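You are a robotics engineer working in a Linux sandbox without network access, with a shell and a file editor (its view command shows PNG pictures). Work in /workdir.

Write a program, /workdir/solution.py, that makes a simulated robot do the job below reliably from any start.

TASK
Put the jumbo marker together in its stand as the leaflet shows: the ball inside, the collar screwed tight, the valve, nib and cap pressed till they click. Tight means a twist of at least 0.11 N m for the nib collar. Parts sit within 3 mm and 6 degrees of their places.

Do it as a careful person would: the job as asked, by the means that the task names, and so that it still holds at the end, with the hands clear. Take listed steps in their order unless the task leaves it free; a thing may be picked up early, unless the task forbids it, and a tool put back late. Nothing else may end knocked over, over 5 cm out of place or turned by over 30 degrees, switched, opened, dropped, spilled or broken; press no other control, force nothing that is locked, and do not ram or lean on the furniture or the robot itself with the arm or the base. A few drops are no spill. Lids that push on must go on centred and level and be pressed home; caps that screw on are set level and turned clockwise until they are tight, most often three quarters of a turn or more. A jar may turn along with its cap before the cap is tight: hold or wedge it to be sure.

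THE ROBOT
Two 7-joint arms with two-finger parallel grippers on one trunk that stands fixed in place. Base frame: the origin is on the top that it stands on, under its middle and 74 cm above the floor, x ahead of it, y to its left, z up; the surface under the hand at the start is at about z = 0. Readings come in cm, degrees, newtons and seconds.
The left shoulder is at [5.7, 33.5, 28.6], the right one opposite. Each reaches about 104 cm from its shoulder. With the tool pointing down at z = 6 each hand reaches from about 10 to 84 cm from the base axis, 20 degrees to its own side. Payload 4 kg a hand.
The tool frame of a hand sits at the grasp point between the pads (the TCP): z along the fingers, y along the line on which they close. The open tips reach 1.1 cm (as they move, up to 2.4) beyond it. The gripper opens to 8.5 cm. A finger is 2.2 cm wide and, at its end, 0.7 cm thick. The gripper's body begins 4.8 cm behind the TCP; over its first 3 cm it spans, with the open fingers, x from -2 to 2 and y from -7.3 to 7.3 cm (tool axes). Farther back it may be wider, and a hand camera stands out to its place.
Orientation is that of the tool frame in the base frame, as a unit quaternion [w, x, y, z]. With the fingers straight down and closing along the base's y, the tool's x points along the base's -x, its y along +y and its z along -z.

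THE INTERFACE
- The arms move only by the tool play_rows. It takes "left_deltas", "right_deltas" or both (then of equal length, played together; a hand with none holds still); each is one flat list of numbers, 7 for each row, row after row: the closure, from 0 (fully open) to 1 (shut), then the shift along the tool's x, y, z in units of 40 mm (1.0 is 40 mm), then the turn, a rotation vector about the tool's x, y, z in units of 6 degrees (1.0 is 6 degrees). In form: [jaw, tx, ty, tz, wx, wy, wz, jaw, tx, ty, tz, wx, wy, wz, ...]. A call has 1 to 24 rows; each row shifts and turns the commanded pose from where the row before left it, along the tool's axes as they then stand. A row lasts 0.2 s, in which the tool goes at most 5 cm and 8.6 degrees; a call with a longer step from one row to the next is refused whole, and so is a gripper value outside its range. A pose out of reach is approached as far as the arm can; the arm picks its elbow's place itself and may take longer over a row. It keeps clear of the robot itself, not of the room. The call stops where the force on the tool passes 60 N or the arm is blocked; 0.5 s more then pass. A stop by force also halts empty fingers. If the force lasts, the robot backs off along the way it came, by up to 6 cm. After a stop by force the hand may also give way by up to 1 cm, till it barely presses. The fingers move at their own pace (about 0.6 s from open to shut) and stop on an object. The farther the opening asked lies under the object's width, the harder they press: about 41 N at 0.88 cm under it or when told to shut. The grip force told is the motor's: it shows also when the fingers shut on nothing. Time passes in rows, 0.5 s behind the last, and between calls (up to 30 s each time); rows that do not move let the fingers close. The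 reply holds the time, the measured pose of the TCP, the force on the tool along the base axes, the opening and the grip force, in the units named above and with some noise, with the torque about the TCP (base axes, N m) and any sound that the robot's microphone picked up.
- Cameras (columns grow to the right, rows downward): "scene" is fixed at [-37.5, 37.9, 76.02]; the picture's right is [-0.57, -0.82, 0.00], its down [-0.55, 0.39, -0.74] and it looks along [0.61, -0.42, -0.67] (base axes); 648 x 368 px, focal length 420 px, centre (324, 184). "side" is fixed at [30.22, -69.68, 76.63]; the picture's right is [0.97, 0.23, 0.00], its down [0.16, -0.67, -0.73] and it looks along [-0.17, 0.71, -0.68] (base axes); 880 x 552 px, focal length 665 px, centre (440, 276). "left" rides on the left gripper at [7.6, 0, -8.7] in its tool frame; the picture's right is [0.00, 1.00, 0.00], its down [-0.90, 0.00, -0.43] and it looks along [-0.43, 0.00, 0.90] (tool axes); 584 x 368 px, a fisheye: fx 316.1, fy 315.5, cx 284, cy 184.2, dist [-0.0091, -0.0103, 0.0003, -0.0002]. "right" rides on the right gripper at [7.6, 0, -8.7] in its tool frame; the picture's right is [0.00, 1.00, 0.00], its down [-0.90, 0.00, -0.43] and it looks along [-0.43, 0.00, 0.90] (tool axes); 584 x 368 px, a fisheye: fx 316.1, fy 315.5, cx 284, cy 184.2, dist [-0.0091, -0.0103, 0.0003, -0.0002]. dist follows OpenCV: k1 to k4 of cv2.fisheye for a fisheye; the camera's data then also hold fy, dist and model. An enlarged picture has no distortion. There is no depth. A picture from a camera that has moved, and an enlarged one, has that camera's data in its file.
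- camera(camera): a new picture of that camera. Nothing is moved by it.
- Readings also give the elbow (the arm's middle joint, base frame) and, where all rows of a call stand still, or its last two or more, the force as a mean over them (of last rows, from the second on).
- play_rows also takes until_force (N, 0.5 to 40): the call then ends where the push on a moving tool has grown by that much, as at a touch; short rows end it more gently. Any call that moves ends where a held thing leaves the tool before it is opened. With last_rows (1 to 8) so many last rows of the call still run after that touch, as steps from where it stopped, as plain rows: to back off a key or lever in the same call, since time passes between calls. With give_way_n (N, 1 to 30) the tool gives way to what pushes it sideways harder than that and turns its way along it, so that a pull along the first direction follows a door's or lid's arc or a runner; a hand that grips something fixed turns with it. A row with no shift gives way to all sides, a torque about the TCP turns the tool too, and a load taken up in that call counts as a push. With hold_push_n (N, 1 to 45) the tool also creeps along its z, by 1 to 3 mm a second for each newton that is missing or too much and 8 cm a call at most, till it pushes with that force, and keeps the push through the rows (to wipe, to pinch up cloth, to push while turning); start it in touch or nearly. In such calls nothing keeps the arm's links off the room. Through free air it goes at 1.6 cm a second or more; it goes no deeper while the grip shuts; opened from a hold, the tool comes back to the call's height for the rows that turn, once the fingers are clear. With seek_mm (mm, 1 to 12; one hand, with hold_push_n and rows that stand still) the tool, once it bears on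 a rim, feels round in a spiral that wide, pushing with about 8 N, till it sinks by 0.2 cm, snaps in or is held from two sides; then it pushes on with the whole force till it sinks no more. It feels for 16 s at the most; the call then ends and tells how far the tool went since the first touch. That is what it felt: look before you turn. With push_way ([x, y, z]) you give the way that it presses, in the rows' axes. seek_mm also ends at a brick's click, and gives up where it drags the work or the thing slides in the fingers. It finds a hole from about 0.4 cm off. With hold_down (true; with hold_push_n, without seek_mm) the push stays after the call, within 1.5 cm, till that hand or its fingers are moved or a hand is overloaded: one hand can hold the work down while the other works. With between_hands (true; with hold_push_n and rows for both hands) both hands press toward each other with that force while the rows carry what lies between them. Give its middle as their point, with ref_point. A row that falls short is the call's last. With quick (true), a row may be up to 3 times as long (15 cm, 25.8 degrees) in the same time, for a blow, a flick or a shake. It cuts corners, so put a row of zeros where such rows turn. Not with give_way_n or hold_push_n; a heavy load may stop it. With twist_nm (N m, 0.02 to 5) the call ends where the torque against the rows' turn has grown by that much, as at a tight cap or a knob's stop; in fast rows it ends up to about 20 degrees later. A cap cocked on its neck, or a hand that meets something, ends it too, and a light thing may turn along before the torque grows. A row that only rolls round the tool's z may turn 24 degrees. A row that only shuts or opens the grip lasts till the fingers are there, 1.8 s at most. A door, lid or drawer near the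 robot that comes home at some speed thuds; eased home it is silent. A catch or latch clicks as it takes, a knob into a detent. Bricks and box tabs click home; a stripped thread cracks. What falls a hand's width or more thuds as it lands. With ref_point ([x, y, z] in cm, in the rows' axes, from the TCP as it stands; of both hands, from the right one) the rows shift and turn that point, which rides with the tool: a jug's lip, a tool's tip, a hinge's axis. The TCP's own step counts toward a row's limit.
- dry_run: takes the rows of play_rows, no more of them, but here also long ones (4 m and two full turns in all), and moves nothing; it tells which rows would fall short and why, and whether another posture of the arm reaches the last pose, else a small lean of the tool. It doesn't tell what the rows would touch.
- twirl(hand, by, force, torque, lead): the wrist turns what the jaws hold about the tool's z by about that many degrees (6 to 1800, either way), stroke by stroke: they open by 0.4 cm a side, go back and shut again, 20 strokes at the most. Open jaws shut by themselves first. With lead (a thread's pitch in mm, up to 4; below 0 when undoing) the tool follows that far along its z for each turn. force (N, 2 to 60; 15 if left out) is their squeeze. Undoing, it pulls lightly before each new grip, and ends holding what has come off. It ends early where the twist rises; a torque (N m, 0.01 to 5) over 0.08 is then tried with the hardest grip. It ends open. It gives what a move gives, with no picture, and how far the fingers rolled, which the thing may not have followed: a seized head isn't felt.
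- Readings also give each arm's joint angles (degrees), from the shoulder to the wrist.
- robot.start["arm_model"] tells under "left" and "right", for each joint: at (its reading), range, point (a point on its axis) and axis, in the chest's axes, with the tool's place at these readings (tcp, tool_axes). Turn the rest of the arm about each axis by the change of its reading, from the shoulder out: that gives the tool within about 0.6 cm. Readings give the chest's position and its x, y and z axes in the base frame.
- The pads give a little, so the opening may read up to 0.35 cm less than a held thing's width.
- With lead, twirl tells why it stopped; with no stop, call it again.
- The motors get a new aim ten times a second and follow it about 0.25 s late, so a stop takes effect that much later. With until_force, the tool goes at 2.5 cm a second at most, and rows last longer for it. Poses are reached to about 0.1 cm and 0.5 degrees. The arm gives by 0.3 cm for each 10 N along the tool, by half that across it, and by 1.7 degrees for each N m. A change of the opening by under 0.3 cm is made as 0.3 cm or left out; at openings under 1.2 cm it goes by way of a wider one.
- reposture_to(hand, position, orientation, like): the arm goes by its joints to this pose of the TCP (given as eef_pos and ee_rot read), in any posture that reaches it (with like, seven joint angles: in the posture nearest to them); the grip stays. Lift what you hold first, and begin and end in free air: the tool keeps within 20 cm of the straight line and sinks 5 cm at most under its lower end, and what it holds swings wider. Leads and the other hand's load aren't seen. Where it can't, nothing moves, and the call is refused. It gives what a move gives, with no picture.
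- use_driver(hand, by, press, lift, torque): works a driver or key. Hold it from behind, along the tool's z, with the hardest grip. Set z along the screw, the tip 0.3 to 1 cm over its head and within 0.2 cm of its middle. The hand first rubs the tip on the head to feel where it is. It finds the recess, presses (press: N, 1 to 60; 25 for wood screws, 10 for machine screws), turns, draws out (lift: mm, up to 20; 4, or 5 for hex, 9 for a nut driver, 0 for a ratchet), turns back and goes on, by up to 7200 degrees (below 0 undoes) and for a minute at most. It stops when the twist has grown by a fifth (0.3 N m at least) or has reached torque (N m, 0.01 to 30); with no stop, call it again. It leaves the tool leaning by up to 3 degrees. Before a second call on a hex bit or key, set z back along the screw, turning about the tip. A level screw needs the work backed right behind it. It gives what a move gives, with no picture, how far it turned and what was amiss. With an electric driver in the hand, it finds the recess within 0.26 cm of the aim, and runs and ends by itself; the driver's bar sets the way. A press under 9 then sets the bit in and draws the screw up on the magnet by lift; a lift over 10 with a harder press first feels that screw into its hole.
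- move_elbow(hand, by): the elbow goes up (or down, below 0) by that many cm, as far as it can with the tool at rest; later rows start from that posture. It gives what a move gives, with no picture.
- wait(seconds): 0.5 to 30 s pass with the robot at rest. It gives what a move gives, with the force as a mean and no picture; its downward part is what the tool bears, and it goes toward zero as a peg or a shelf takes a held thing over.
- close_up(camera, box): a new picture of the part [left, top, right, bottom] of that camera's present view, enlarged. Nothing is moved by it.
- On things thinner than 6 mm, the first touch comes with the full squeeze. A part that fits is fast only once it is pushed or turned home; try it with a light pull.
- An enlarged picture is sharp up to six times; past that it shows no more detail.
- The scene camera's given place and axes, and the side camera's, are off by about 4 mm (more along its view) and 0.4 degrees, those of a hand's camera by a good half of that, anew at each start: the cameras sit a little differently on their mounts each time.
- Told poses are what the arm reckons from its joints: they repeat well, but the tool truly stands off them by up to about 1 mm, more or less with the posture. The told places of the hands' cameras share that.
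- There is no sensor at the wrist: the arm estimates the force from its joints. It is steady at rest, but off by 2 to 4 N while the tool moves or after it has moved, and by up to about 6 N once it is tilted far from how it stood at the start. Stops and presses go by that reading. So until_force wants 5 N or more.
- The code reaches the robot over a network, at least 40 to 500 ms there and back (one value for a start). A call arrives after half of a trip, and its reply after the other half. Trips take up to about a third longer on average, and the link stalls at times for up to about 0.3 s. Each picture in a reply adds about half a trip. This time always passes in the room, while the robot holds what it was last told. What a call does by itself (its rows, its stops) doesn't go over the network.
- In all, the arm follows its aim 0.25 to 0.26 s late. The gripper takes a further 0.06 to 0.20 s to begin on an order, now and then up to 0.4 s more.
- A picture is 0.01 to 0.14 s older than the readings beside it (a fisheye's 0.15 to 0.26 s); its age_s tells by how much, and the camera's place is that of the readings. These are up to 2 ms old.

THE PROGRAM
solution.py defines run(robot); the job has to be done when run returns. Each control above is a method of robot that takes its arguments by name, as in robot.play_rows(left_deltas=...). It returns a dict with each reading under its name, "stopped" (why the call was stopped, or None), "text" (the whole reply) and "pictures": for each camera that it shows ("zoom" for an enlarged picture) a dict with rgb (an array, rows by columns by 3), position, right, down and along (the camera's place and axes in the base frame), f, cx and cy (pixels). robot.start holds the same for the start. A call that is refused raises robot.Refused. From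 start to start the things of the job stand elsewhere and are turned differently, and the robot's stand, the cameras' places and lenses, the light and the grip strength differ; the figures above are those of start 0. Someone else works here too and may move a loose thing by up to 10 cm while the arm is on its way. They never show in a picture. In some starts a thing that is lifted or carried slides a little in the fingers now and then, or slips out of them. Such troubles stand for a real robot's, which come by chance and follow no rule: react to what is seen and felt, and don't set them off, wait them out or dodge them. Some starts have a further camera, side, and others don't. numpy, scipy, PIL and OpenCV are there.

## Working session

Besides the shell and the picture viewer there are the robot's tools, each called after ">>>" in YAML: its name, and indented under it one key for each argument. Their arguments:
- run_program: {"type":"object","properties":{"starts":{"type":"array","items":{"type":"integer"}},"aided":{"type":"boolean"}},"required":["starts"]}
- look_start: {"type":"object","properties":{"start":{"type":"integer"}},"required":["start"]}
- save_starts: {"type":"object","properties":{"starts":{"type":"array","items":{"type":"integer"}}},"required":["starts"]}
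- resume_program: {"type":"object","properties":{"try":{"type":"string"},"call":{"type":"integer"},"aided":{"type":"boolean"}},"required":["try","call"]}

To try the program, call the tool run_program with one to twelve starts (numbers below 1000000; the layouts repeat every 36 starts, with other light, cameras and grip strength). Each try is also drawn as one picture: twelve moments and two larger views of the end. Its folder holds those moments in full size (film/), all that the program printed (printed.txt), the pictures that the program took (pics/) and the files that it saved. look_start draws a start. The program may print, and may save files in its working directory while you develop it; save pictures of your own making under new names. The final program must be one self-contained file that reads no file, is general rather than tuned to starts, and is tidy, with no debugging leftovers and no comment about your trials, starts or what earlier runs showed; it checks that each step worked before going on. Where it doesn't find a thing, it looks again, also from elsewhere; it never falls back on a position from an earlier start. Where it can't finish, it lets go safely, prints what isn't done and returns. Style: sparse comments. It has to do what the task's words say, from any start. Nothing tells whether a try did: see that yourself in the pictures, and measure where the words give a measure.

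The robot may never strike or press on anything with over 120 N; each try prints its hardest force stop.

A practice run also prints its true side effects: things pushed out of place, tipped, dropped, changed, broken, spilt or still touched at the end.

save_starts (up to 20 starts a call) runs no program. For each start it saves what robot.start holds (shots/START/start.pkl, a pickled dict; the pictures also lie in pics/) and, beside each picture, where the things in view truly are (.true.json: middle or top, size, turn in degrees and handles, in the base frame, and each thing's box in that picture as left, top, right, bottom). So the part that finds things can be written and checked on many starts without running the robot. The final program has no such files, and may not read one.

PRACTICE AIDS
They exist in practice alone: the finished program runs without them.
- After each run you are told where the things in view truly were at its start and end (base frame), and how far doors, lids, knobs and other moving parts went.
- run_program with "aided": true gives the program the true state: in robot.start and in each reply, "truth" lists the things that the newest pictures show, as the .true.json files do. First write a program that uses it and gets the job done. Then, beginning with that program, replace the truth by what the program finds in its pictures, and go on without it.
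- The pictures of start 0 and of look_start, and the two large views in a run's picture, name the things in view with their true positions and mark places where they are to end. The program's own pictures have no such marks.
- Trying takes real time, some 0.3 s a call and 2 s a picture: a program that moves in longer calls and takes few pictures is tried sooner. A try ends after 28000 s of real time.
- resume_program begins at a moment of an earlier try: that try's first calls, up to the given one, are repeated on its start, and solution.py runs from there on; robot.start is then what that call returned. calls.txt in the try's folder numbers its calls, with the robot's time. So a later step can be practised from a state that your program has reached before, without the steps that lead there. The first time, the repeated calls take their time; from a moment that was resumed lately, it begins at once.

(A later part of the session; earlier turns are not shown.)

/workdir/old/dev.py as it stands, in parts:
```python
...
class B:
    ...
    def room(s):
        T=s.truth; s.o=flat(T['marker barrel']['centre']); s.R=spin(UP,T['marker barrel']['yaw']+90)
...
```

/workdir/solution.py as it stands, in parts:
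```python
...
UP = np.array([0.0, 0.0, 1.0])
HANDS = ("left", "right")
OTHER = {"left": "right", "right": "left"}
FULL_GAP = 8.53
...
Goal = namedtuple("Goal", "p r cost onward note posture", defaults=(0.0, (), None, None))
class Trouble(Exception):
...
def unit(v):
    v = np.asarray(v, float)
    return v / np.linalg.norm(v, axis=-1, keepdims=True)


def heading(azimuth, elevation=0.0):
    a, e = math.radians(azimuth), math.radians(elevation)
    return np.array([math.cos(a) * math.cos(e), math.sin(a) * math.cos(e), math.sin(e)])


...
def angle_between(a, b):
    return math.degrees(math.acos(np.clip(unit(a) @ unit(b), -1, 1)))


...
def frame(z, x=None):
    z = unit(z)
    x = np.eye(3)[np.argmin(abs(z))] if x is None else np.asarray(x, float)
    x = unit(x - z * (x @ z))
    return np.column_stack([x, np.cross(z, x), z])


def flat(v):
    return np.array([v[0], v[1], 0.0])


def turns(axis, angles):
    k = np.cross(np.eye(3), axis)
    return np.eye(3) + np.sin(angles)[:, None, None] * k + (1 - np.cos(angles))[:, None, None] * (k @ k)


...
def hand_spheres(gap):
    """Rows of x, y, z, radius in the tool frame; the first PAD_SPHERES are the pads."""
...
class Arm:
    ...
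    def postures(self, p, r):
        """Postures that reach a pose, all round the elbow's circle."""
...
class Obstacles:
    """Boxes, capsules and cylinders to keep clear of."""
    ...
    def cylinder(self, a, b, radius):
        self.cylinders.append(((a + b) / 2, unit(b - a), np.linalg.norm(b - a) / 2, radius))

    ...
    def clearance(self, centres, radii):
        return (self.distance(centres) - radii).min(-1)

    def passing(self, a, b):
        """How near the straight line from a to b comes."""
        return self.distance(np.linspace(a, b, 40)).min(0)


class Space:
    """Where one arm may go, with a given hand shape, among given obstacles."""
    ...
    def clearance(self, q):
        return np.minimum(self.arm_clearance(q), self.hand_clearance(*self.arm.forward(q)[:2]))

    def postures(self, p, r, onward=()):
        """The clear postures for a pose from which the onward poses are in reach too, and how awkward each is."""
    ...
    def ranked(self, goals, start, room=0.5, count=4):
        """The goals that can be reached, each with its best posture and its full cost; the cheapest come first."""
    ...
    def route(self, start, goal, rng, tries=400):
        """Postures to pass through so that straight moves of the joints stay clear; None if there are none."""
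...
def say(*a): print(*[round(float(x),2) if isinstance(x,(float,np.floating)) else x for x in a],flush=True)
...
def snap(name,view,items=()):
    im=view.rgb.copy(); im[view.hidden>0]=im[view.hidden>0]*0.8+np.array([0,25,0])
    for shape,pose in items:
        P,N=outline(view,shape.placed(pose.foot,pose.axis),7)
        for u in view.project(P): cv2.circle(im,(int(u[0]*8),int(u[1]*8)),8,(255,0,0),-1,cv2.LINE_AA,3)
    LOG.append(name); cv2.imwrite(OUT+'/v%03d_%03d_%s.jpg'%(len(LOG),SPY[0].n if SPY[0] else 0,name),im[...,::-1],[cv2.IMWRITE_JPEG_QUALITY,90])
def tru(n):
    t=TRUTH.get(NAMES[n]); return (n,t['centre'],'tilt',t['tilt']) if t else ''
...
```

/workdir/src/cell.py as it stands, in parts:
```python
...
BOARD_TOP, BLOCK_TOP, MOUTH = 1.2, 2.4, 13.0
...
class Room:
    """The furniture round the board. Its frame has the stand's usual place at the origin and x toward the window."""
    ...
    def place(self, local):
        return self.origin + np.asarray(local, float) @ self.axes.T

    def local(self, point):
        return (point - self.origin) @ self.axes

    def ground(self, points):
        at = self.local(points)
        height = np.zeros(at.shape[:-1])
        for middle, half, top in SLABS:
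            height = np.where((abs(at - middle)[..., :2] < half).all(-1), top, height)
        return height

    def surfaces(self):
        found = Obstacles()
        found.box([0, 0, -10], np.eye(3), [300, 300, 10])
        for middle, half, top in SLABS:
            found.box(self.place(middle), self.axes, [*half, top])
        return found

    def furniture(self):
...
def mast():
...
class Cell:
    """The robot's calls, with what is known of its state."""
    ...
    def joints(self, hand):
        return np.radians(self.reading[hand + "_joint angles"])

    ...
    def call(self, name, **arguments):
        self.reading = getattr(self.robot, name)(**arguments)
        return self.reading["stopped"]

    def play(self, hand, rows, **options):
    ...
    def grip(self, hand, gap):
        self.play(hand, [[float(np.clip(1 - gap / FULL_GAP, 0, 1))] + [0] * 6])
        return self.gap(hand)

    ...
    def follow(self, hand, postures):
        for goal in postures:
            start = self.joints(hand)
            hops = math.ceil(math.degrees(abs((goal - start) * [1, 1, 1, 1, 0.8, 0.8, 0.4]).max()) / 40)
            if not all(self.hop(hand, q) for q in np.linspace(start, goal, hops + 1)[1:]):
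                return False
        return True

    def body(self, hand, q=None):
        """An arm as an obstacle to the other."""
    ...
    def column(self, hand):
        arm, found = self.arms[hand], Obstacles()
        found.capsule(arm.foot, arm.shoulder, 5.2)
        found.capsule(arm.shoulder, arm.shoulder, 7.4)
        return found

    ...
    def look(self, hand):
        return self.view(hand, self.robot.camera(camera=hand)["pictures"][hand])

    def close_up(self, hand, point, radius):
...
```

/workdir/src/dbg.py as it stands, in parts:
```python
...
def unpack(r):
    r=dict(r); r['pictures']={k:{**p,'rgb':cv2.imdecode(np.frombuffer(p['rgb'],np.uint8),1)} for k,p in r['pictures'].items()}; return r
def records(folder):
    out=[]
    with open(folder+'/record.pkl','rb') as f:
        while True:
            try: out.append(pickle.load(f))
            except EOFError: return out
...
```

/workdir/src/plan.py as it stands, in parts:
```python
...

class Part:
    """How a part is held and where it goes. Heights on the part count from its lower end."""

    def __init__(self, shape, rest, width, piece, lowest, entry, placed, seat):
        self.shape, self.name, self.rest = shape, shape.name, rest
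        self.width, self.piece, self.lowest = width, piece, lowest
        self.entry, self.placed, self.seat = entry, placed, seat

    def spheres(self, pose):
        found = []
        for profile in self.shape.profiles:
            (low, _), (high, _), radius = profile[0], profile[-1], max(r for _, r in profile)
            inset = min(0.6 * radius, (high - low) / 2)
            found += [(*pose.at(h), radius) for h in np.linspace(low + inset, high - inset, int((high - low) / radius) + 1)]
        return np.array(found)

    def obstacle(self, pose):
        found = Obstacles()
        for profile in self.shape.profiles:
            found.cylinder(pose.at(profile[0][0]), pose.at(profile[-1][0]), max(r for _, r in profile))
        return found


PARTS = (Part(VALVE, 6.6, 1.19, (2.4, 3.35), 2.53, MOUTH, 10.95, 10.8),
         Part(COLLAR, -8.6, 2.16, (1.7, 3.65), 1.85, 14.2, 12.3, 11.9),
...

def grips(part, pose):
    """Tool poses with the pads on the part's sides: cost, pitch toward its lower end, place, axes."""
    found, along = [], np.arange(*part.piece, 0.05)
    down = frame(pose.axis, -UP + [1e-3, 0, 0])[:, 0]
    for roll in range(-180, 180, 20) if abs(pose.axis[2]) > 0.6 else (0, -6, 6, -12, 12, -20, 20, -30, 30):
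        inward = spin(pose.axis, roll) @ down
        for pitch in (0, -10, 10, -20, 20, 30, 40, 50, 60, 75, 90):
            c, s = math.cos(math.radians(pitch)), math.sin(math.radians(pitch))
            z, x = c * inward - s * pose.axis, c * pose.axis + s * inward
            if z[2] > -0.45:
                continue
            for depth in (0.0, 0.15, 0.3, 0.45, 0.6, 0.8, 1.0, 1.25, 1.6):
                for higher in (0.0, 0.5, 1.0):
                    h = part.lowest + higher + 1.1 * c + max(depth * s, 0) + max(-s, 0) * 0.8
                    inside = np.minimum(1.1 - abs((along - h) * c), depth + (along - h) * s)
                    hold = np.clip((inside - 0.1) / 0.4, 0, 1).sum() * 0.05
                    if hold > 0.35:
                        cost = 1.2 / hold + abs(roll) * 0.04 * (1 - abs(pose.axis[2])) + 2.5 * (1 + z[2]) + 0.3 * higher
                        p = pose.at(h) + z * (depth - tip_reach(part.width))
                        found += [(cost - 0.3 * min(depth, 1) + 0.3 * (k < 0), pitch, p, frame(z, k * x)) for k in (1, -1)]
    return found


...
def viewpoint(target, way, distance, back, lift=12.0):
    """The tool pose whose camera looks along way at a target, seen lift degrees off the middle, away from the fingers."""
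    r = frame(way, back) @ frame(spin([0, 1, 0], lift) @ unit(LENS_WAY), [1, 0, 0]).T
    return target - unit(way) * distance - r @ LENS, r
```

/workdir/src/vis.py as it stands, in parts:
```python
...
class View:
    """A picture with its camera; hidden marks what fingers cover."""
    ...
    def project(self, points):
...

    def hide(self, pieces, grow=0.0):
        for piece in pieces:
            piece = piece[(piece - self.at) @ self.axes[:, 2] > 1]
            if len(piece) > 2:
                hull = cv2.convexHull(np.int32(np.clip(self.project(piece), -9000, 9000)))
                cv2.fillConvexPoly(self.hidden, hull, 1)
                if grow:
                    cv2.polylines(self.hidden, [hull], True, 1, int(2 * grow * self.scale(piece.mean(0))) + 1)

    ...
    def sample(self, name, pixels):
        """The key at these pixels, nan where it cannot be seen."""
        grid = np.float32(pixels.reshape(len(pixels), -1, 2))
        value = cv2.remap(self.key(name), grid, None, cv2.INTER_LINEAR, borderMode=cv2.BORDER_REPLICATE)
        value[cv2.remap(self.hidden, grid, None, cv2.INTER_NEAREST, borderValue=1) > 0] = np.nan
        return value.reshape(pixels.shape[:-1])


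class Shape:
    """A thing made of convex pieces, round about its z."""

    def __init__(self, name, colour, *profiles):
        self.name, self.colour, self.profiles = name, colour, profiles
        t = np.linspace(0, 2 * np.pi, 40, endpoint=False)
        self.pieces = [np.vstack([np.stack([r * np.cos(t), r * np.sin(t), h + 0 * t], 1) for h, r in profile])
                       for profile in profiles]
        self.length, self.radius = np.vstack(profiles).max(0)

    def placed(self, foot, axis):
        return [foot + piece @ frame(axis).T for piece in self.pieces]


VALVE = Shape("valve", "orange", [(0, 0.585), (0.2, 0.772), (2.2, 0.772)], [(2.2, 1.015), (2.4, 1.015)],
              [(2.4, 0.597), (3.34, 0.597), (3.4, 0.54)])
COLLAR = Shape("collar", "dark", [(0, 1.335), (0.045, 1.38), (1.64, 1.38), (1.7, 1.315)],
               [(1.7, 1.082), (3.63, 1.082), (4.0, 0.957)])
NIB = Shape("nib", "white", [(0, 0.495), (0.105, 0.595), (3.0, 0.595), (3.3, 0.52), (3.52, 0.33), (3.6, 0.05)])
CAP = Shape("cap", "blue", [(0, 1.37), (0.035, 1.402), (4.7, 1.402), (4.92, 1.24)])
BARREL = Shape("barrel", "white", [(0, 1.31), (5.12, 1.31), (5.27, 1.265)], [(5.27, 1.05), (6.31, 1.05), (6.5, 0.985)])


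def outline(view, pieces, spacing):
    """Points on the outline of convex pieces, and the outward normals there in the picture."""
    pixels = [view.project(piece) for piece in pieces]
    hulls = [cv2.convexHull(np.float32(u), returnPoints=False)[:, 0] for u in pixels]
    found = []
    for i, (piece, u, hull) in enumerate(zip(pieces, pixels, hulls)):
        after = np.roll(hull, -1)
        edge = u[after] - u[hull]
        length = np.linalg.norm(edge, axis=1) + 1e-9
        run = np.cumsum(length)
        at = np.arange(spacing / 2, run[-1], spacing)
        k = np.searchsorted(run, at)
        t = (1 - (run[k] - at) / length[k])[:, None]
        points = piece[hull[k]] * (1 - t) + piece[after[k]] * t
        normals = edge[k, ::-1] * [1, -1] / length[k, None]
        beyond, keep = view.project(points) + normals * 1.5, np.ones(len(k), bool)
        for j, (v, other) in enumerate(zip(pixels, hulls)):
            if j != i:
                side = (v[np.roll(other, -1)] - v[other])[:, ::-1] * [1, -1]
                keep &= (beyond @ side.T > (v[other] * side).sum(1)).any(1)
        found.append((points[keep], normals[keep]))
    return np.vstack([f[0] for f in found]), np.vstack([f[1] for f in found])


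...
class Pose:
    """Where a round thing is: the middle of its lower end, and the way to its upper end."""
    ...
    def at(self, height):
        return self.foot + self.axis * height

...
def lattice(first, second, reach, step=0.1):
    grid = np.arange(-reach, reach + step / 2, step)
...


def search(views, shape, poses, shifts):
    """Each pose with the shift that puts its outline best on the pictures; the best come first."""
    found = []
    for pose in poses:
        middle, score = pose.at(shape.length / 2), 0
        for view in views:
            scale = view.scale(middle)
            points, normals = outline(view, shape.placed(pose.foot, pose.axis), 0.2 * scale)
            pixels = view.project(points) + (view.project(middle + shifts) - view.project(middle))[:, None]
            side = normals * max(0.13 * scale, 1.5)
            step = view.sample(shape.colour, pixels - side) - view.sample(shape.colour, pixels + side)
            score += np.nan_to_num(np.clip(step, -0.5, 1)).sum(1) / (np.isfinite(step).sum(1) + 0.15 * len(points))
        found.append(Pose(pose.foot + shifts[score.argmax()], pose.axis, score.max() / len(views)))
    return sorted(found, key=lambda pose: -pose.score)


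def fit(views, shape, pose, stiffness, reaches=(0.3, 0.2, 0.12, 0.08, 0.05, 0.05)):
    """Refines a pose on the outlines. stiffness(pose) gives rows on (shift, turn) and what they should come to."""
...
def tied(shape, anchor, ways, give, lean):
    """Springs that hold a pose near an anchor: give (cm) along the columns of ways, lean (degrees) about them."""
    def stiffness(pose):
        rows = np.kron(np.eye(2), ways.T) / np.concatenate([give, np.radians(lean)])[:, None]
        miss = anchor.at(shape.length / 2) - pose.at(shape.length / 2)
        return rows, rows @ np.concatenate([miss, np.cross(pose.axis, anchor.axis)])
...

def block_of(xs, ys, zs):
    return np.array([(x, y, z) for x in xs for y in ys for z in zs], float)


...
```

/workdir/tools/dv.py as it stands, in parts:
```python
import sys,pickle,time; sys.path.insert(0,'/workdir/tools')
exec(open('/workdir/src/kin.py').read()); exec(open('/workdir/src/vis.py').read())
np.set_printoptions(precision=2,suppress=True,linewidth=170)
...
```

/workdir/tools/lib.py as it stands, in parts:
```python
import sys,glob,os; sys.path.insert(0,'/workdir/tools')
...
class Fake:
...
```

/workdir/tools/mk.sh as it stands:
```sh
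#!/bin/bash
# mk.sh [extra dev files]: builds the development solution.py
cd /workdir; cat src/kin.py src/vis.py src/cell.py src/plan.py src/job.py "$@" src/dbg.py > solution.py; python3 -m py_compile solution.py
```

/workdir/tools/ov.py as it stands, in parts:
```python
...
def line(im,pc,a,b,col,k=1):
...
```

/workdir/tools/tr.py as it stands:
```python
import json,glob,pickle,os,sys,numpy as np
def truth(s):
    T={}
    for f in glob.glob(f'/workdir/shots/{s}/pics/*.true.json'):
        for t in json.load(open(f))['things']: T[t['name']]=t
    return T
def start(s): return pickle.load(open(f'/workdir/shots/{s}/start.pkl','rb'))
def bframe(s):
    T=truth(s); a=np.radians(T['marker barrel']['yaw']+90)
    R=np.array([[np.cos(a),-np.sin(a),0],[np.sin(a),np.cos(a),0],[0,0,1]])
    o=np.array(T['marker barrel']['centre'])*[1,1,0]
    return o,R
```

```bash
cd /workdir && python3 - <<'E'
p='/workdir/src/vis.py'; s=open(p).read()
old=s[s.index('class Shape:'):s.index('def outline(')]
new='''class Shape:
    """A thing made of convex pieces, round about its z. Each profile lists heights with their radii."""

    def __init__(self, colour, *profiles):
        self.colour, self.profiles = colour, profiles
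        t = np.linspace(0, 2 * np.pi, 40, endpoint=False)
        self.pieces = [np.vstack([np.stack([r * np.cos(t), r * np.sin(t), h + 0 * t], 1) for h, r in profile])
                       for profile in profiles]
        self.length, self.radius = np.vstack(profiles).max(0)

    def placed(self, foot, axis):
        return [foot + piece @ frame(axis).T for piece in self.pieces]

    def above(self, height):
        return Shape(self.colour, *[[(max(h, height), r) for h, r in profile]
                                    for profile in self.profiles if profile[-1][0] > height])

    def posed(self, middle, axis):
        return Pose(middle - unit(axis) * self.length / 2, axis)

    def middle(self, pose):
        return pose.at(self.length / 2)


def sphere(colour, radius):
    return Shape(colour, [(radius * (1 - math.cos(t)), radius * math.sin(t)) for t in np.linspace(0, np.pi, 15)])


VALVE = Shape("orange", [(0, 0.585), (0.2, 0.772), (2.2, 0.772)], [(2.2, 1.015), (2.4, 1.015)],
              [(2.4, 0.597), (3.34, 0.597), (3.4, 0.54)])
COLLAR = Shape("dark", [(0, 1.335), (0.045, 1.38), (1.64, 1.38), (1.7, 1.315)], [(1.7, 1.082), (3.63, 1.082), (4.0, 0.957)])
NIB = Shape("white", [(0, 0.495), (0.105, 0.595), (3.0, 0.595), (3.3, 0.52), (3.52, 0.33), (3.6, 0.05)])
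CAP = Shape("blue", [(0, 1.37), (0.035, 1.402), (4.7, 1.402), (4.92, 1.24)])
BARREL = Shape("white", [(0, 1.31), (5.12, 1.31), (5.27, 1.265)], [(5.27, 1.05), (6.31, 1.05), (6.5, 0.985)])
BALL = sphere("dark", 0.6)
BLUENESS = {"orange": (-9, -1.3), "dark": (-0.75, 0.75), "white": (-0.75, 0.75), "blue": (0.9, 9)}


'''
s=s.replace(old,new)
s=s.replace('pose.at(shape.length / 2)','shape.middle(pose)').replace('anchor.at(shape.length / 2)','shape.middle(anchor)')
s=s.replace('''    def middle(self, pose):
        return pose.at(self.length / 2)''','''    def middle(self, pose):
        return pose.at(self.length / 2)''')
s=s.replace('''def block_of(xs, ys, zs):''','''def directions(step):
    return [heading(a, e) for e in np.arange(-90, 91, step)
            for a in np.linspace(0, 360, max(1, round(360 / step * math.cos(math.radians(e)))), endpoint=False)]


def crossing(rays, guess, doubt):
    """The point nearest to rays (eye, point); a guess, doubted by so many cm along x, y and z, steadies it."""
    normal = np.diag(0.01 / np.square(doubt))
    target = normal @ guess
    for eye, point in rays:
        across = np.eye(3) - np.outer(unit(point - eye), unit(point - eye))
        normal, target = normal + across, target + across @ point
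    return np.linalg.solve(normal, target)


def locate(views, shape, near, reach):
    """The pose of a thing that lies any way round near a point, and its best pose with the ends swapped."""
    rays = []
    for view in views:
        shifts = lattice(*frame(near - view.at)[:, :2].T, reach, 0.2)
        rays.append((view.at, shape.middle(search([view], shape, [shape.posed(near, d) for d in directions(30)], shifts)[0])))
    middle, steps = crossing(rays, near, (5, 5, 0.5)), (-0.3, -0.15, 0, 0.15, 0.3)
    rough = search(views, shape, [shape.posed(middle, d) for d in directions(18)], block_of(steps, steps, steps))

    def refined(pose):
        return fit(views, shape, pose, tied(shape, pose, np.eye(3), [1, 1, 0.5], [30, 30, 30]))

    best = max(map(refined, rough[:3]), key=lambda pose: pose.score)
    swapped = refined(shape.posed(shape.middle(best), -best.axis))
    return sorted([best, swapped], key=lambda pose: -pose.score)


def spots(view, shape, grid):
    """Points of a level grid, 0.25 cm apart, where a patch of the shape's colour and size stands out; the clearest first."""
    def disc(width):
        return cv2.getStructuringElement(cv2.MORPH_ELLIPSE, (int(width * 4) | 1,) * 2)

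    pixels = view.project(grid)
    key, blueness = view.sample(shape.colour, pixels), view.sample("blue", pixels)
    key = np.float32(np.where(np.isfinite(key), key, np.nanmedian(key)))
    core = cv2.GaussianBlur(cv2.erode(cv2.GaussianBlur(key, (0, 0), 1), disc(0.8 * shape.radius)), (0, 0), 2 * shape.radius)
    rise = core - cv2.GaussianBlur(cv2.morphologyEx(key, cv2.MORPH_OPEN, disc(2 * shape.radius + 2)), (0, 0), 2)
    low, high = BLUENESS[shape.colour]
    rise = np.where((blueness > low) & (blueness < high), rise, 0)
    peak = (rise == cv2.dilate(rise, disc(4))) & (rise > 0.3)
    return grid[peak][np.argsort(-rise[peak])]


def block_of(xs, ys, zs):''')
s=s.replace('''    return np.array([(x, y, z) for x in xs for y in ys for z in zs], float)''','''    return np.stack(np.meshgrid(xs, ys, zs, indexing="ij"), -1).reshape(-1, 3).astype(float)''')
open(p,'w').write(s)

p='/workdir/src/cell.py'; s=open(p).read()
s=s.replace('''        self.reading = getattr(self.robot, name)(**arguments)
''','''        self.reading = getattr(self.robot, name)(**arguments)
        self.heard += "".join(line for line in self.reading["text"].splitlines() if line.startswith("heard"))
''')
s=s.replace('''    def surfaces(self):''','''    def grid(self):
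        xs, ys = np.arange(-32, 30, 0.25), np.arange(-52, 52, 0.25)
        return self.place(block_of(xs, ys, [1.6])).reshape(len(xs), len(ys), 3)

    def surfaces(self):''')
open(p,'w').write(s)

p='/workdir/src/plan.py'; s=open(p).read()
old=s[s.index('class Part:'):s.index('    def spheres(self, pose):')]
new='''class Part:
    """How a part lies, how it is held and where it goes. Heights on the part count from its lower end."""

    def __init__(self, name, shape, width, piece=None, lowest=0.0, placed=0.0, seat=0.0, sunk=0.0):
        self.name, self.shape, self.width, self.piece, self.lowest = name, shape, width, piece, lowest
        self.placed, self.seat, self.showing = placed, seat, shape.above(sunk)

'''
s=s.replace(old,new)
old=s[s.index('PARTS = ('):s.index('def grips(')]
new='''BALL_PART = Part("ball", BALL, 1.2)
BARREL_PART = Part("barrel", BARREL, 2.62, seat=6.5)
PARTS = (Part("valve", VALVE, 1.19, piece=(2.4, 3.35), lowest=2.6, placed=10.93, seat=10.8, sunk=2.2),
         Part("collar", COLLAR, 2.16, piece=(1.7, 3.65), lowest=1.9, placed=12.7, seat=11.8),
         Part("nib", NIB, 1.19, piece=(0.1, 3.0), lowest=1.6, placed=14.38, seat=14.25, sunk=1.55),
         Part("cap", CAP, 2.8, piece=(0.0, 4.7), lowest=1.6, placed=13.66, seat=13.5))


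'''
s=s.replace(old,new)
open(p,'w').write(s)
E
cat > src/job.py <<'E'


# ---------------------------------------------------------------- getting about and seeing things

class Bench:
    """What is where, and how a hand gets to a pose or a view among it."""

    def __init__(self, robot):
        self.cell = Cell(robot)
        self.room = Room([View(picture) for picture in robot.start["pictures"].values()])
        self.centre, self.built = self.room.origin, [BARREL_PART]
        self.top = MOUTH
        self.loose, self.load = {}, {hand: None for hand in HANDS}
        self.busy = set()

    def marker(self):
        found = Obstacles()
        found.cylinder(self.centre, self.centre + UP * 2.9, 4.15)
        found.cylinder(self.centre, self.centre + UP * 5.2, 2.3)
        return found

    def fixtures(self, without=()):
        found = Obstacles(self.room.surfaces(), self.room.furniture(), mast(), self.marker(),
                          *[part.obstacle(pose) for part, pose in self.loose.items() if part not in without])
        if BARREL_PART not in without:
            found.cylinder(self.centre, self.centre + UP * self.top, 1.45)
        return found

    def space(self, hand, gap=None, without=(), more=(), alone=False):
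        cell, spheres = self.cell, []
        gap = cell.gap(hand) if gap is None else gap
        if self.load[hand]:
            part, held = self.load[hand]
            spheres = [part.spheres(held)]
        elif gap > 6 and not without:
            spheres = [[0, y, z, 1.9] for y in (-2.5, 0, 2.5) for z in (0.2, -2.5)]
        other = [] if alone else [cell.body(OTHER[hand])]
        obstacles = Obstacles(self.fixtures(without), cell.column(OTHER[hand]), *other, *more)
        return Space(cell.arms[hand], obstacles, np.vstack([hand_spheres(gap), *spheres]))

    def travel(self, hand, goals, room=0.5, more=()):
        """Takes a hand to the best of some goals; the other arm makes way unless it is busy."""
        cell, other = self.cell, OTHER[hand]
        idle = other not in self.busy
        for goal in self.space(hand, more=more, alone=idle).ranked(goals, cell.joints(hand), room)[:4]:
            if idle:
                self.make_way(other, np.linspace(cell.joints(hand), goal.posture, 6))
            space = self.space(hand)
            if space.clearance(goal.posture[None])[0] < min(room, 0.3):
                continue
            path = space.route(cell.joints(hand), goal.posture, cell.rng)
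            if path:
                arrived = cell.follow(hand, path)
                say('travel', hand, goal.p, goal.r[:, 2], np.degrees(goal.posture).round(), goal.cost, len(path), arrived)
                self.check_load(hand)
                if not arrived:
                    raise Trouble(f"the {hand} arm was stopped on its way")
                return goal
        raise Trouble(f"the {hand} arm finds no way")

    def make_way(self, hand, postures):
        """Parks a hand if it is near the other arm in any of these postures."""
        cell = self.cell
        bodies = [cell.body(OTHER[hand], q) for q in postures]
        near = Space(cell.arms[hand], Obstacles(*bodies), hand_spheres(cell.gap(hand)))
        links, radii, spheres = near.arm.spheres(cell.joints(hand)[None], near.tool_spheres)
        if near.obstacles.clearance(links[0], radii) < 3 or near.obstacles.clearance(spheres[0], near.tool_spheres[:, 3]) < 5:
            self.park(hand, Obstacles(*bodies))

    def park(self, hand, shunned=Obstacles()):
        side, goals = np.sign(self.cell.arms[hand].foot[1]), []
        for azimuth in range(-20, 101, 20):
            p = self.cell.arms[hand].foot + heading(side * azimuth) * 30 + UP * 40
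            away = min(np.linalg.norm(flat(p) - self.centre), 45) + 2 * min(shunned.distance(p + UP * 10), 25)
            goals += [Goal(p, frame(-UP, heading(yaw)), -0.1 * away) for yaw in range(0, 360, 60)]
        busy, self.busy = self.busy, set(HANDS)
        try:
            self.travel(hand, goals, 4.0, [shunned])
        finally:
            self.busy = busy

    def check_load(self, hand):
        if self.load[hand] and self.cell.gap(hand) < self.load[hand][0].width - 0.55:
            part, self.load[hand] = self.load[hand][0], None
            raise Trouble(f"the {part.name} slipped out of the fingers")

    def screens(self):
        """What may stand in a line of sight."""
        found = Obstacles(self.room.furniture(), mast(), self.marker(), *map(self.cell.column, HANDS))
        found.cylinder(self.centre, self.centre + UP * self.top, 1.45)
        return found

    def crown(self):
        """The highest piece of the marker that is wide enough to go by, and its pose."""
        part = [part for part in self.built if part.name != "nib"][-1]
        return part.showing, Pose(self.centre + UP * part.seat, UP)

    def find_marker(self, views):
        shape, pose = self.crown()
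        x, y, _ = np.eye(3)
        barrel = search(views, BARREL, [Pose(self.centre + UP * BARREL_PART.seat, UP)], lattice(x, y, 12, 0.25))[0]
        views = [self.cell.close_up(hand, flat(barrel.foot) + UP * (self.top - 2), 5) for hand in HANDS]
        pose = search(views, shape, [Pose(flat(barrel.foot) + UP * pose.foot[2], UP)], lattice(x, y, 0.8))[0]
        pose = fit(views, shape, pose, tied(shape, pose, np.eye(3), [1, 1, 0.1], [0.2, 0.2, 0.2]))
        say('marker', barrel.foot, barrel.score, pose.foot, pose.score, tru('barrel'))
        for v in views: snap('marker', v, [(shape, pose)])
        if pose.score < 0.3:
            raise Trouble("the marker is not to be seen")
        self.centre = flat(pose.foot)

    def find_part(self, part, views):
        """Looks for a loose part in both hands' views from above."""
        shape, screens, grid, tried = part.shape, self.screens(), self.room.grid(), []
        for view in views.values():
            for spot in [spot for spot in spots(view, shape, grid)[:25] if screens.passing(spot, view.at) > 0][:6]:
                spot = spot + (view.at - spot) * (self.room.ground(spot) + shape.radius - spot[2]) / (view.at - spot)[2]
                poses = [shape.posed(spot, axis) for axis in [*map(heading, range(0, 360, 20)), UP, -UP]]
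                tried.append(search([view], shape, poses, lattice(*np.eye(3)[:2], 1.2, 0.2))[0])
        seen = []
        for rough in sorted(tried, key=lambda pose: -pose.score):
            near = shape.middle(rough)
            if len(seen) < 3 and all(np.linalg.norm(near - spot) > 3 for spot in seen):
                seen.append(near)
                close = [self.cell.close_up(hand, near, 4.5) for hand, view in views.items()
                         if screens.passing(near, view.at) > 0.8 and view.shows(near, 2.5)]
                if close:
                    pose, other = locate(close, shape, near, 1.4)
                    say('survey', part.name, len(close), rough.score, shape.middle(pose), pose.axis, pose.score, other.score, tru(part.name))
                    for v in close: snap('s_' + part.name, v, [(shape, pose)])
                    if pose.score > 0.45:
                        return pose

    def survey(self, parts, sides=(14, -14), ahead=1):
        """Looks the table over with both hands, for the board, the marker and these loose parts."""
        cell, goals = self.cell, {}
        for hand, side in zip(HANDS, sides):
            cell.grip(hand, FULL_GAP)
            goals[hand] = [Goal(*viewpoint(self.room.place([ahead, side, 0]), -UP, 42, heading(self.room.board[2] + a + b)),
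                                0.03 * abs(b)) for a in (0, 180) for b in (0, -15, 15, -30, 30, -50, 50)]
        try:
            for hand in sorted(HANDS, key=lambda hand: -abs(self.room.local(cell.pose(hand)[0])[1])):
                self.travel(hand, goals[hand])
                self.busy.add(hand)
        finally:
            self.busy.clear()
        views = {hand: cell.look(hand) for hand in HANDS}
        for v in views.values(): snap('survey', v)
        self.room = Room(list(views.values()), self.room)
        self.find_marker(list(views.values()))
        for part in parts:
            self.loose.pop(part, None)
            pose = self.find_part(part, views)
            if pose:
                self.loose[part] = pose

    def nearer_hands(self, point):
        def awkward(hand):
            distance = np.linalg.norm(flat(point) - self.cell.arms[hand].foot)
            return distance + 8 * max(0, 13 - distance)
        return sorted(HANDS, key=awkward)

    def look_at(self, hand, point, ways, distance=21):
        """Takes a hand's camera to a view of a point; ways are directions of sight with their costs."""
        screens, goals = self.screens(), []
        for way, cost in ways:
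            cost += 2 * max(0, 2 - screens.passing(point - way * 2.5, point - way * distance))
            goals += [Goal(*viewpoint(point, way, distance, back, lift), cost + 0.01 * abs(lift - 12))
                      for back in unit(np.cross(way, frame(way)[:, 0]) @ turns(way, np.radians(np.arange(0, 360, 45))))
                      for lift in (12, -12)]
        self.cell.grip(hand, FULL_GAP)
        self.travel(hand, goals, 1.0)

    def inspect(self, hand, part):
        """Two close views across a lying part, which settle its pose and that of its neighbours."""
        near = {other: other.shape.middle(pose) for other, pose in self.loose.items()}
        near = {other: spot for other, spot in near.items() if np.linalg.norm(spot - near[part]) < 8 and other.piece}
        views, used = {other: [] for other in near}, []
        for _ in range(2):
            ways = [heading(a, -e) for e in (72, 60, 45) for a in range(0, 360, 15)] + [-UP]
            self.look_at(hand, near[part], [(way, 6 * abs(way @ self.loose[part].axis) + 3 * abs(way[2] + 0.95))
                                            for way in ways if all(angle_between(way, u) > 28 for u in used)])
            for other, spot in near.items():
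                views[other].append(self.cell.close_up(hand, spot, 3.8))
            used.append(near[part] - views[part][-1].at)
        for other, spot in near.items():
            pose, swapped = locate(views[other], other.shape, spot, 1.0)
            say('inspect', other.name, other is part, other.shape.middle(pose), pose.axis, pose.score, swapped.score, tru(other.name))
            for v in views[other]: snap('i_' + other.name, v, [(other.shape, pose)])
            if pose.score > 0.5:
                self.loose[other] = pose


def run(robot):
    b = Bench(robot)
    b.survey(PARTS)
    for part in PARTS:
        if part in b.loose:
            try: b.inspect(b.nearer_hands(b.loose[part].foot)[0], part)
            except Trouble as e: say('TROUBLE', e)
    pickle.dump(dict(board=b.room.board, leaflet=b.room.leaflet, centre=b.centre, loose={p.name: (q.foot, q.axis) for p, q in b.loose.items()}), open(OUT + '/layout.pkl', 'wb'))
    for i in range(12): print('.')
E
python3 - <<'E'
p='/workdir/src/vis.py'; s=open(p).read()
s=s.replace('''    def hide(self, pieces''','''    def shows(self, point, radius):
        return bool(np.isfinite(self.sample("white", self.project(point + radius * np.vstack([np.eye(3), -np.eye(3)])))).all())

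    def hide(self, pieces''')
open(p,'w').write(s)
E
tools/mk.sh && python3 -m pyflakes solution.py 2>/dev/null | head
```

```text
(no output)
```

>>> run_program:
  starts: [5,25]

```text
start 5: the program ran to its end; ended at 67 s after 52 calls; force stops 0; side effects: none; picture: runs/023_start5/film.png
truly, at the start (base frame, cm): mixing ball middle [25.1, 15.0, 2.9], turned -88.0 degrees; pump valve middle [24.2, 6.4, 2.2], turned -102.0 degrees; nib collar middle [22.9, -27.3, 1.3], turned -70.0 degrees; felt nib middle [6.0, -13.4, 0.6], turned -156.0 degrees; jumbo cap middle [20.6, 6.2, 2.6], turned -82.0 degrees; jumbo marker leaflet middle [51.1, -5.0, 13.3], turned -79.0 degrees; marker barrel middle [18.5, -0.2, 7.4], turned -88.0 degrees; parts block middle [19.9, 14.8, 1.8], turned -88.0 degrees; marker stand middle [18.5, -0.2, 3.2], turned -88.0 degrees; marker parts board middle [22.4, -0.1, 0.6], turned -88.0 degrees; gift box middle [53.4, -62.4, 36.6], turned -88.0 degrees
truly, at the end (base frame, cm): mixing ball middle [25.1, 15.0, 2.9], turned -88.0 degrees; pump valve middle [24.2, 6.4, 2.2], turned -102.0 degrees; nib collar middle [22.9, -27.3, 1.3], turned -70.0 degrees; felt nib middle [6.0, -13.4, 0.6], turned -156.0 degrees; jumbo cap middle [20.6, 6.2, 2.6], turned -82.0 degrees; marker barrel middle [18.5, -0.2, 7.4], turned -88.0 degrees; marker parts board middle [22.4, -0.1, 0.6], turned -88.0 degrees; marker stand middle [18.5, -0.2, 3.2], turned -88.0 degrees; parts block middle [19.9, 14.8, 1.8], turned -88.0 degrees; jumbo marker leaflet middle [51.1, -5.0, 13.3], turned -79.0 degrees
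 -0.01 -0.97] [ 35.   3.  -0. 103.  -7.  85. 148.] 0.72 1 True
travel left [24.22 13.57 31.77] [-0.23 -0.01 -0.97] [ 36.   2.  -1. 104.  -8.  84. 143.] 0.5 1 True
marker [18.4  -0.17  6.5 ] 0.72 [18.45 -0.22  6.6 ] 0.56 
survey valve 2 0.86 [24.21  6.39  2.34] [-0.02  0.99  0.14] 0.6 0.4 
survey collar 2 0.77 [ 22.93 -27.3    1.22] [-0.98 -0.15 -0.16] 0.63 0.62 
survey nib 2 0.87 [  5.95 -13.29   0.59] [-0.39  0.92  0.04] 0.7 0.56 
survey cap 1 0.74 [20.65  6.17  2.7 ] [ 0.99  0.15 -0.  ] 0.97 0.9 
  #17 play l t 17.4 [24.23, 13.59, 31.77] F [1.5, 0.4, -0.5] gap 8.51 0.1  
travel right [ 34.18 -43.26  40.  ] [-0. -0. -1.] [-21.  -2.  -0.  91.  -0.  91. 140.] -8.97 1 True
travel left [26.49  4.72 14.03] [ 0.04  0.15 -0.99] [ 59.  23.  -0. 113.   8.  50. 113.] 0.92 1 True
  #23 play l t 26.5 [26.53, 4.76, 14.01] F [1.2, 0.9, -0.9] gap 8.51 0.1  
travel left [32.25  4.72 11.13] [-0.48  0.15 -0.86] [ 38.  44.  -0.  88. -11.  77. 147.] 0.85 1 True
inspect valve True [24.2   6.36  2.22] [-0.01  0.99  0.12] 0.8 0.47 
inspect cap False [20.61  6.17  2.67] [0.99 0.14 0.01] 0.59 0.39 
  #27 play r t 31.5 [34.19, -43.23, 39.97] F [-0.2, -0.4, -1.0] gap 8.51 0.0  
travel right [ 26.57 -24.2   12.26] [-0.08 -0.27 -0.96] [ 10.  21. -34. 131.  26.  50. 116.] 1.63 1 True
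  #30 play r t 35.9 [26.59, -24.23, 12.24] F [-0.2, 1.3, 1.2] gap 8.51 0.0  
travel right [ 22.91 -30.15  10.28] [-0.54  0.25 -0.8 ] [-51.  54. -65. 125.  27.  64. 149.] 2.01 1 True
inspect collar True [ 22.92 -27.29   1.32] [-0.98 -0.15 -0.15] 0.97 0.61 
  #34 play r t 42.1 [22.89, -30.16, 10.3] F [0.7, -1.0, 2.1] gap 8.51 0.1  
travel right [ 14.29 -12.43   9.23] [-0.51 -0.08 -0.86] [  6.  45. -55. 126.  16.  49. 108.] 0.96 1 True
  #38 play r t 47.8 [14.3, -12.45, 9.21] F [1.5, 0.0, 0.1] gap 8.51 0.1  
travel right [  3.9  -14.24   9.82] [-0.18 -0.3  -0.94] [ 38.  39. -63. 133.  28.  48. 101.] 1.9 2 True
inspect nib True [  5.94 -13.29   0.74] [-0.41  0.91  0.  ] 0.94 0.66 
  #42 play l t 54.0 [32.22, 4.7, 11.12] F [0.9, 0.5, -1.5] gap 8.51 0.1  
travel left [23.53  5.86 14.34] [-0.09 -0.14 -0.99] [  4.  26. -59. 125.  22.  39. 149.] 1.16 1 True
  #47 play l t 60.1 [23.54, 5.88, 14.37] F [2.1, 0.4, -2.4] gap 8.51 0.2  
travel left [25.98  2.84 12.92] [-0.23  0.3  -0.92] [ 33.  42. -37.  95.  19.  73. 102.] 1.15 2 True
inspect valve False [24.17  6.26  2.57] [-0.06  0.86  0.5 ] 0.46 0.43 
inspect cap True [20.6   6.19  2.66] [ 0.99  0.15 -0.01] 0.87 0.68 
.
.
.
.
.
.
.
.
.
.
.
.
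calls 52 real 88 cpu 10

start 25: the program crashed; ended at 15 s after 9 calls; force stops 0; side effects: none; picture: runs/023_start25/film.png
truly, at the start (base frame, cm): mixing ball middle [27.5, 20.2, 2.9], turned -95.0 degrees; pump valve middle [19.5, 15.6, 2.1], turned 67.0 degrees; nib collar middle [13.2, -3.6, 2.5], turned -78.0 degrees; felt nib middle [11.4, 27.2, 0.6], turned -99.0 degrees; jumbo cap middle [23.1, 13.2, 2.6], turned 74.0 degrees; jumbo marker leaflet middle [49.6, 8.1, 13.3], turned -96.0 degrees; marker barrel middle [19.1, 5.8, 7.4], turned -95.0 degrees; marker parts board middle [23.1, 5.5, 0.6], turned -95.0 degrees; marker stand middle [19.1, 5.8, 3.2], turned -95.0 degrees; parts block middle [22.3, 20.6, 1.8], turned -95.0 degrees
truly, at the end (base frame, cm): mixing ball middle [27.5, 20.2, 2.9], turned -95.0 degrees; pump valve middle [19.5, 15.6, 2.1], turned 67.0 degrees; nib collar middle [13.2, -3.6, 2.5], turned -78.0 degrees; felt nib middle [11.4, 27.2, 0.6], turned -99.0 degrees; jumbo cap middle [23.1, 13.2, 2.6], turned 74.0 degrees; marker barrel middle [19.1, 5.8, 7.4], turned -95.0 degrees; parts block middle [22.3, 20.6, 1.8], turned -95.0 degrees; marker stand middle [19.1, 5.8, 3.2], turned -95.0 degrees; marker parts board middle [23.1, 5.5, 0.6], turned -95.0 degrees; jumbo marker leaflet middle [49.6, 8.1, 13.3], turned -96.0 degrees
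  #1 play l t 3.7 [38.07, 49.86, 37.29] F [-0.3, -0.2, 0.0] gap 8.53 0.0  
  #2 play r t 4.5 [37.24, 5.24, 32.91] F [0.3, -0.2, 0.3] gap 8.53 0.0  
travel left [15.58 20.24 31.77] [ 0.23 -0.02 -0.97] [ 11. -35. -26. 124.  -8.  77. -28.] 1.21 1 True
travel right [23.99 -8.54 31.77] [-0.23  0.02 -0.97] [ 43.   6.  -0. 100. -10.  83. 134.] 0.57 1 True
marker [19.04  5.93  6.5 ] 0.6 [19.05  5.95  6.46] 0.22 
calls 9 real 25 cpu 4
Traceback (most recent call last):
  File "solution.py", line 1151, in run
    try: plain_run(spy)
         ~~~~~~~~~^^^^^
  File "solution.py", line 1087, in run
    b.survey(PARTS)
    ~~~~~~~~^^^^^^^
  File "solution.py", line 1041, in survey
    self.find_marker(list(views.values()))
    ~~~~~~~~~~~~~~~~^^^^^^^^^^^^^^^^^^^^^^
  File "solution.py", line 1000, in find_marker
    raise Trouble("the marker is not to be seen")
<run_path>.Trouble: the marker is not to be seen
```

```bash
cd /workdir && cat > tools/m.py <<'E'
import sys
from PIL import Image, ImageDraw
out=sys.argv[1]; n=int(sys.argv[2]); W0=min(584,1600//n); ims=[]
for f in sys.argv[3:]:
    i=Image.open(f).convert('RGB'); i.thumbnail((W0,W0)); ImageDraw.Draw(i).text((3,3),f.split('/')[-2][-8:]+' '+f.split('/')[-1][:-4],fill=(255,255,0)); ims.append(i)
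w=max(i.width for i in ims); h=max(i.height for i in ims)
W=Image.new('RGB',(w*n,h*((len(ims)+n-1)//n)))
for i,im in enumerate(ims): W.paste(im,(w*(i%n),h*(i//n)))
W.save(out)
E
python3 tools/m.py /tmp/a.png 4 runs/023_start25/*marker* runs/023_start5/*marker* runs/023_start5/*s_collar* runs/023_start5/*i_cap* runs/023_start5/*i_valve* runs/023_start5/*i_nib*
```

```text
(no output)
```

View /tmp/a.png

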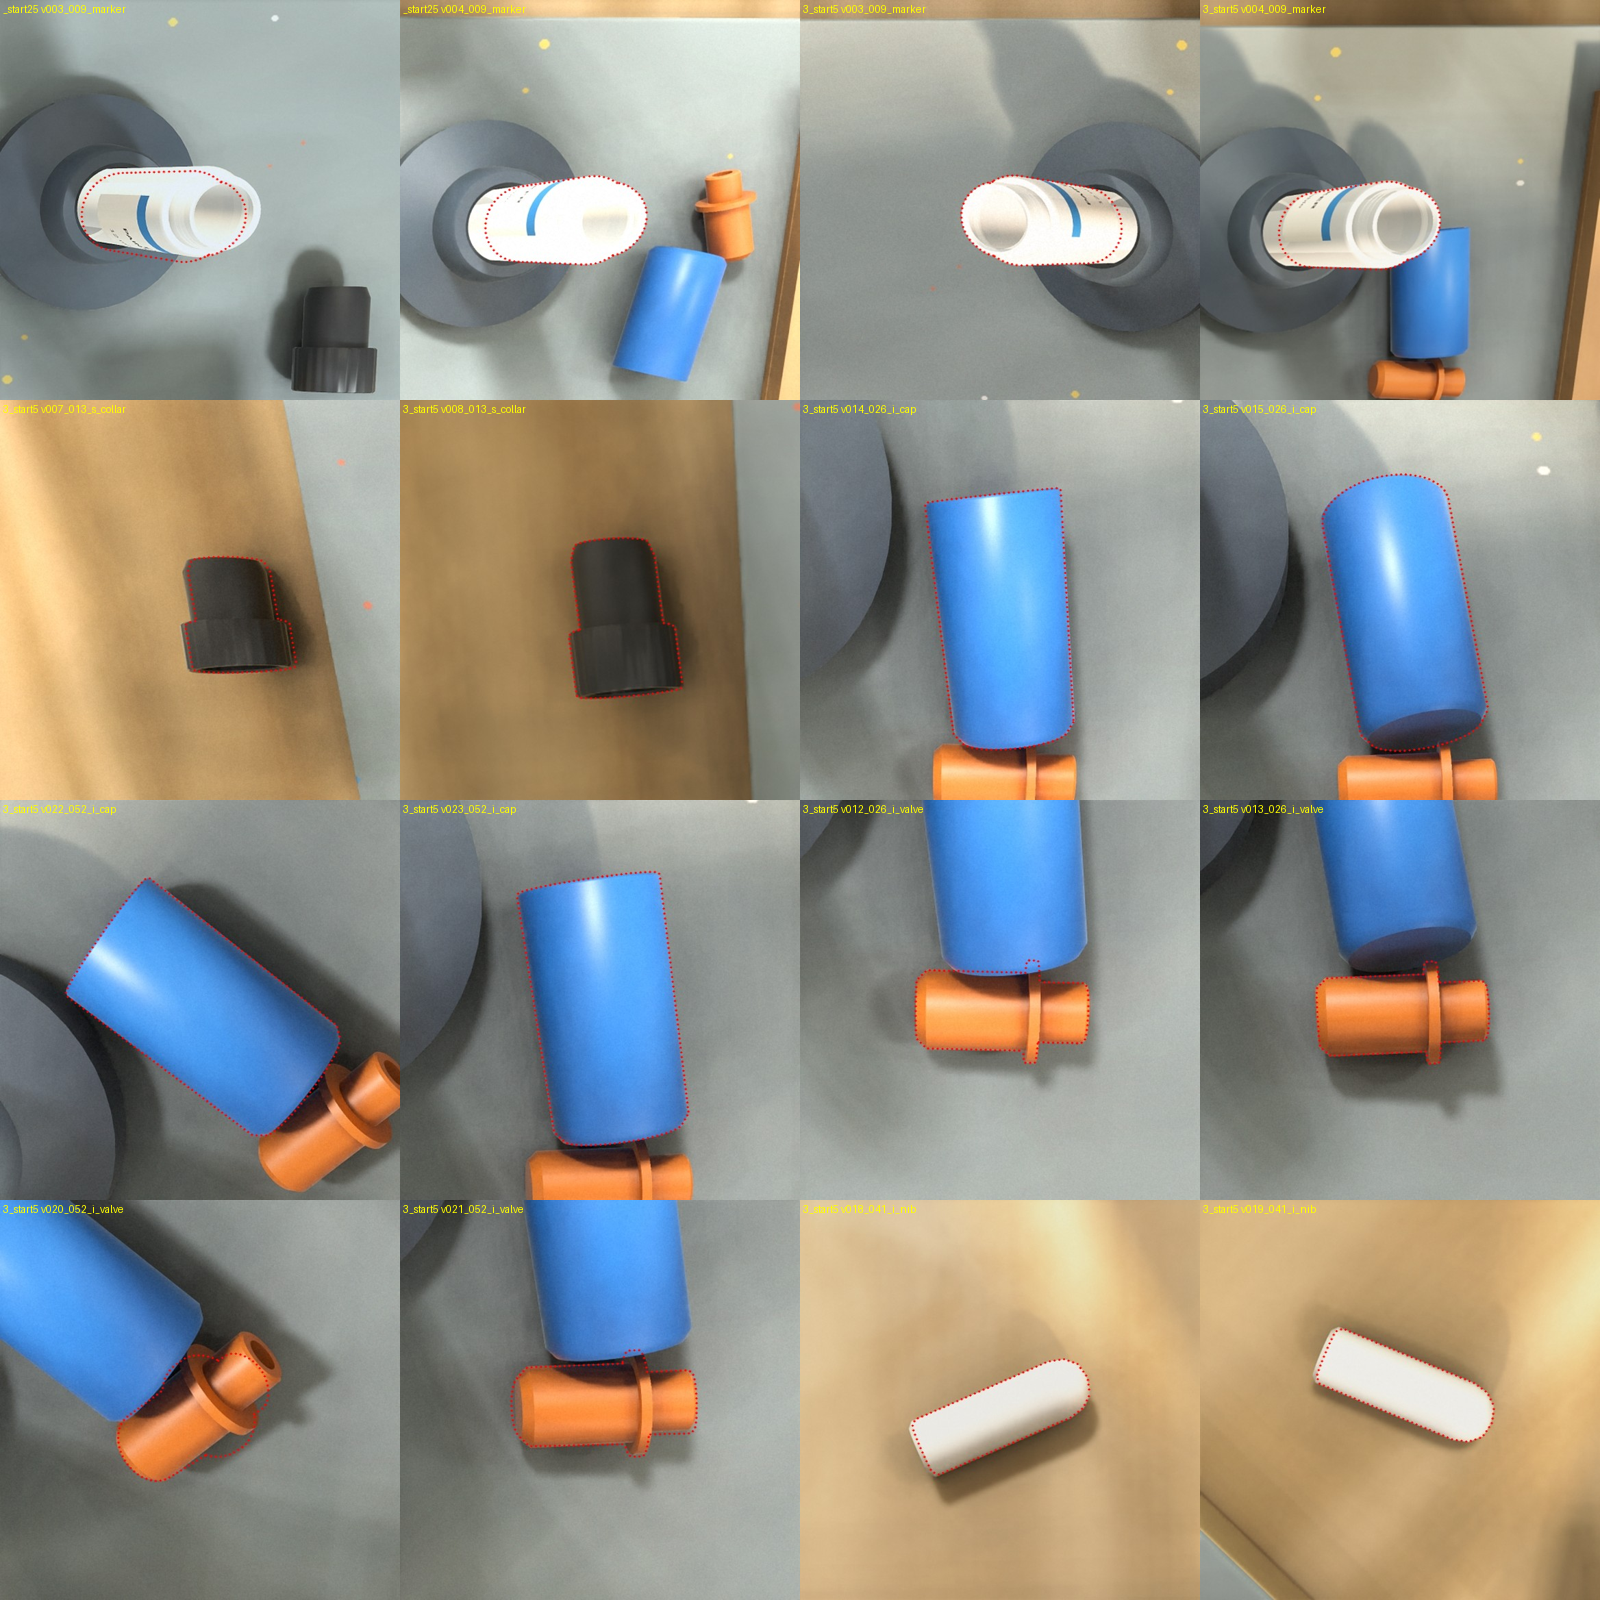

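```bash
cd /workdir && cat > /tmp/t2.py <<'E'
exec(open('/workdir/tools/lib.py').read())
for f in sorted(glob.glob('/workdir/runs/022_*')):
    s=int(f.split('start')[1]); T=truth(s); R=records(f); st=unpack(R[0][2]); fk=Fake(); fk.start=st
    c=Cell(fk); c.reading=unpack([r[2] for r in R if r[0]=='reposture_to' and not isinstance(r[2],str)][-1])
    Z=[(r[1]['camera'],unpack(r[2])['pictures']['zoom']) for r in R if r[0]=='close_up']
    o,Rb=bframe(s); out=[]
    for h,pic in (Z[1],Z[4]):
      for off in (c.offset[h],np.zeros(3)):
        v=View(pic,off); p=search([v],BARREL,[Pose(o+UP*6.5,UP)],lattice(*np.eye(3)[:2],0.8))[0]
        p=fit([v],BARREL,p,tied(BARREL,p,np.eye(3),[1,1,0.01],[.05,.05,.05])); out+=[str((p.foot-o)[:2])]
      out+=[str(c.offset[h]),'|']
    print(s,*out)
E
python3 /tmp/t2.py
```

```text
0 [0.02 0.  ] [ 0.02 -0.06] [0.05 0.01 0.03] | [-0.01  0.08] [-0.29  0.29] [0.03 0.08 0.58] |
13 [-0.12  0.01] [-0.22  0.44] [ 0.34 -0.06 -0.19] | [-0.07 -0.03] [0.03 0.06] [-0.05 -0.12  0.03] |
14 [-0.06 -0.03] [-0.14 -0.06] [ 0.04 -0.11  0.17] | [0.11 0.05] [ 0.09 -0.08] [ 0.11 -0.   -0.03] |
25 [ 0.06 -0.26] [-0.12 -0.03] [ 0.13 -0.17 -0.21] | [-0.05  0.13] [-0.11  0.38] [-0.08  0.01  0.31] |
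27 [-0.05 -0.09] [ 0.15 -0.22] [ 0.23 -0.14 -0.17] | [0.18 0.07] [0.07 0.5 ] [ 0.3  -0.07  0.22] |
28 [ 0.07 -0.13] [ 0.14 -0.27] [ 0.07 -0.12  0.07] | [0.05 0.03] [-0.21 -0.3 ] [ 0.31  0.19 -0.09] |
30 [0.06 0.04] [ 0.22 -0.1 ] [ 0.13 -0.17 -0.11] | [-0.06  0.06] [-0.09  0.35] [-0.21  0.08  0.14] |
32 [ 0.14 -0.12] [ 0.01 -0.49] [-0.24 -0.18  0.2 ] | [ 0.04 -0.15] [ 0.04 -0.18] [-0.01  0.02 -0.08] |
5 [-0.04 -0.05] [ 0.03 -0.18] [-0.04 -0.15  0.3 ] | [-0.04  0.05] [ 0.11 -0.06] [ 0.28 -0.21  0.26] |
7 [-0.05 -0.07] [ 0.13 -0.03] [ 0.14 -0.14 -0.05] | [0.04 0.08] [-0.05  0.05] [-0.04 -0.11  0.19] |
8 [-0.04  0.01] [0.21 0.04] [ 0.04 -0.2  -0.24] | [0.05 0.1 ] [ 0.13 -0.03] [-0.02 -0.04 -0.27] |
9 [-0.07 -0.08] [-0.52 -0.03] [ 0.16  0.49 -0.11] | [-0.2  0.1] [-0.53  0.5 ] [-0.06  0.28  0.56] |
```

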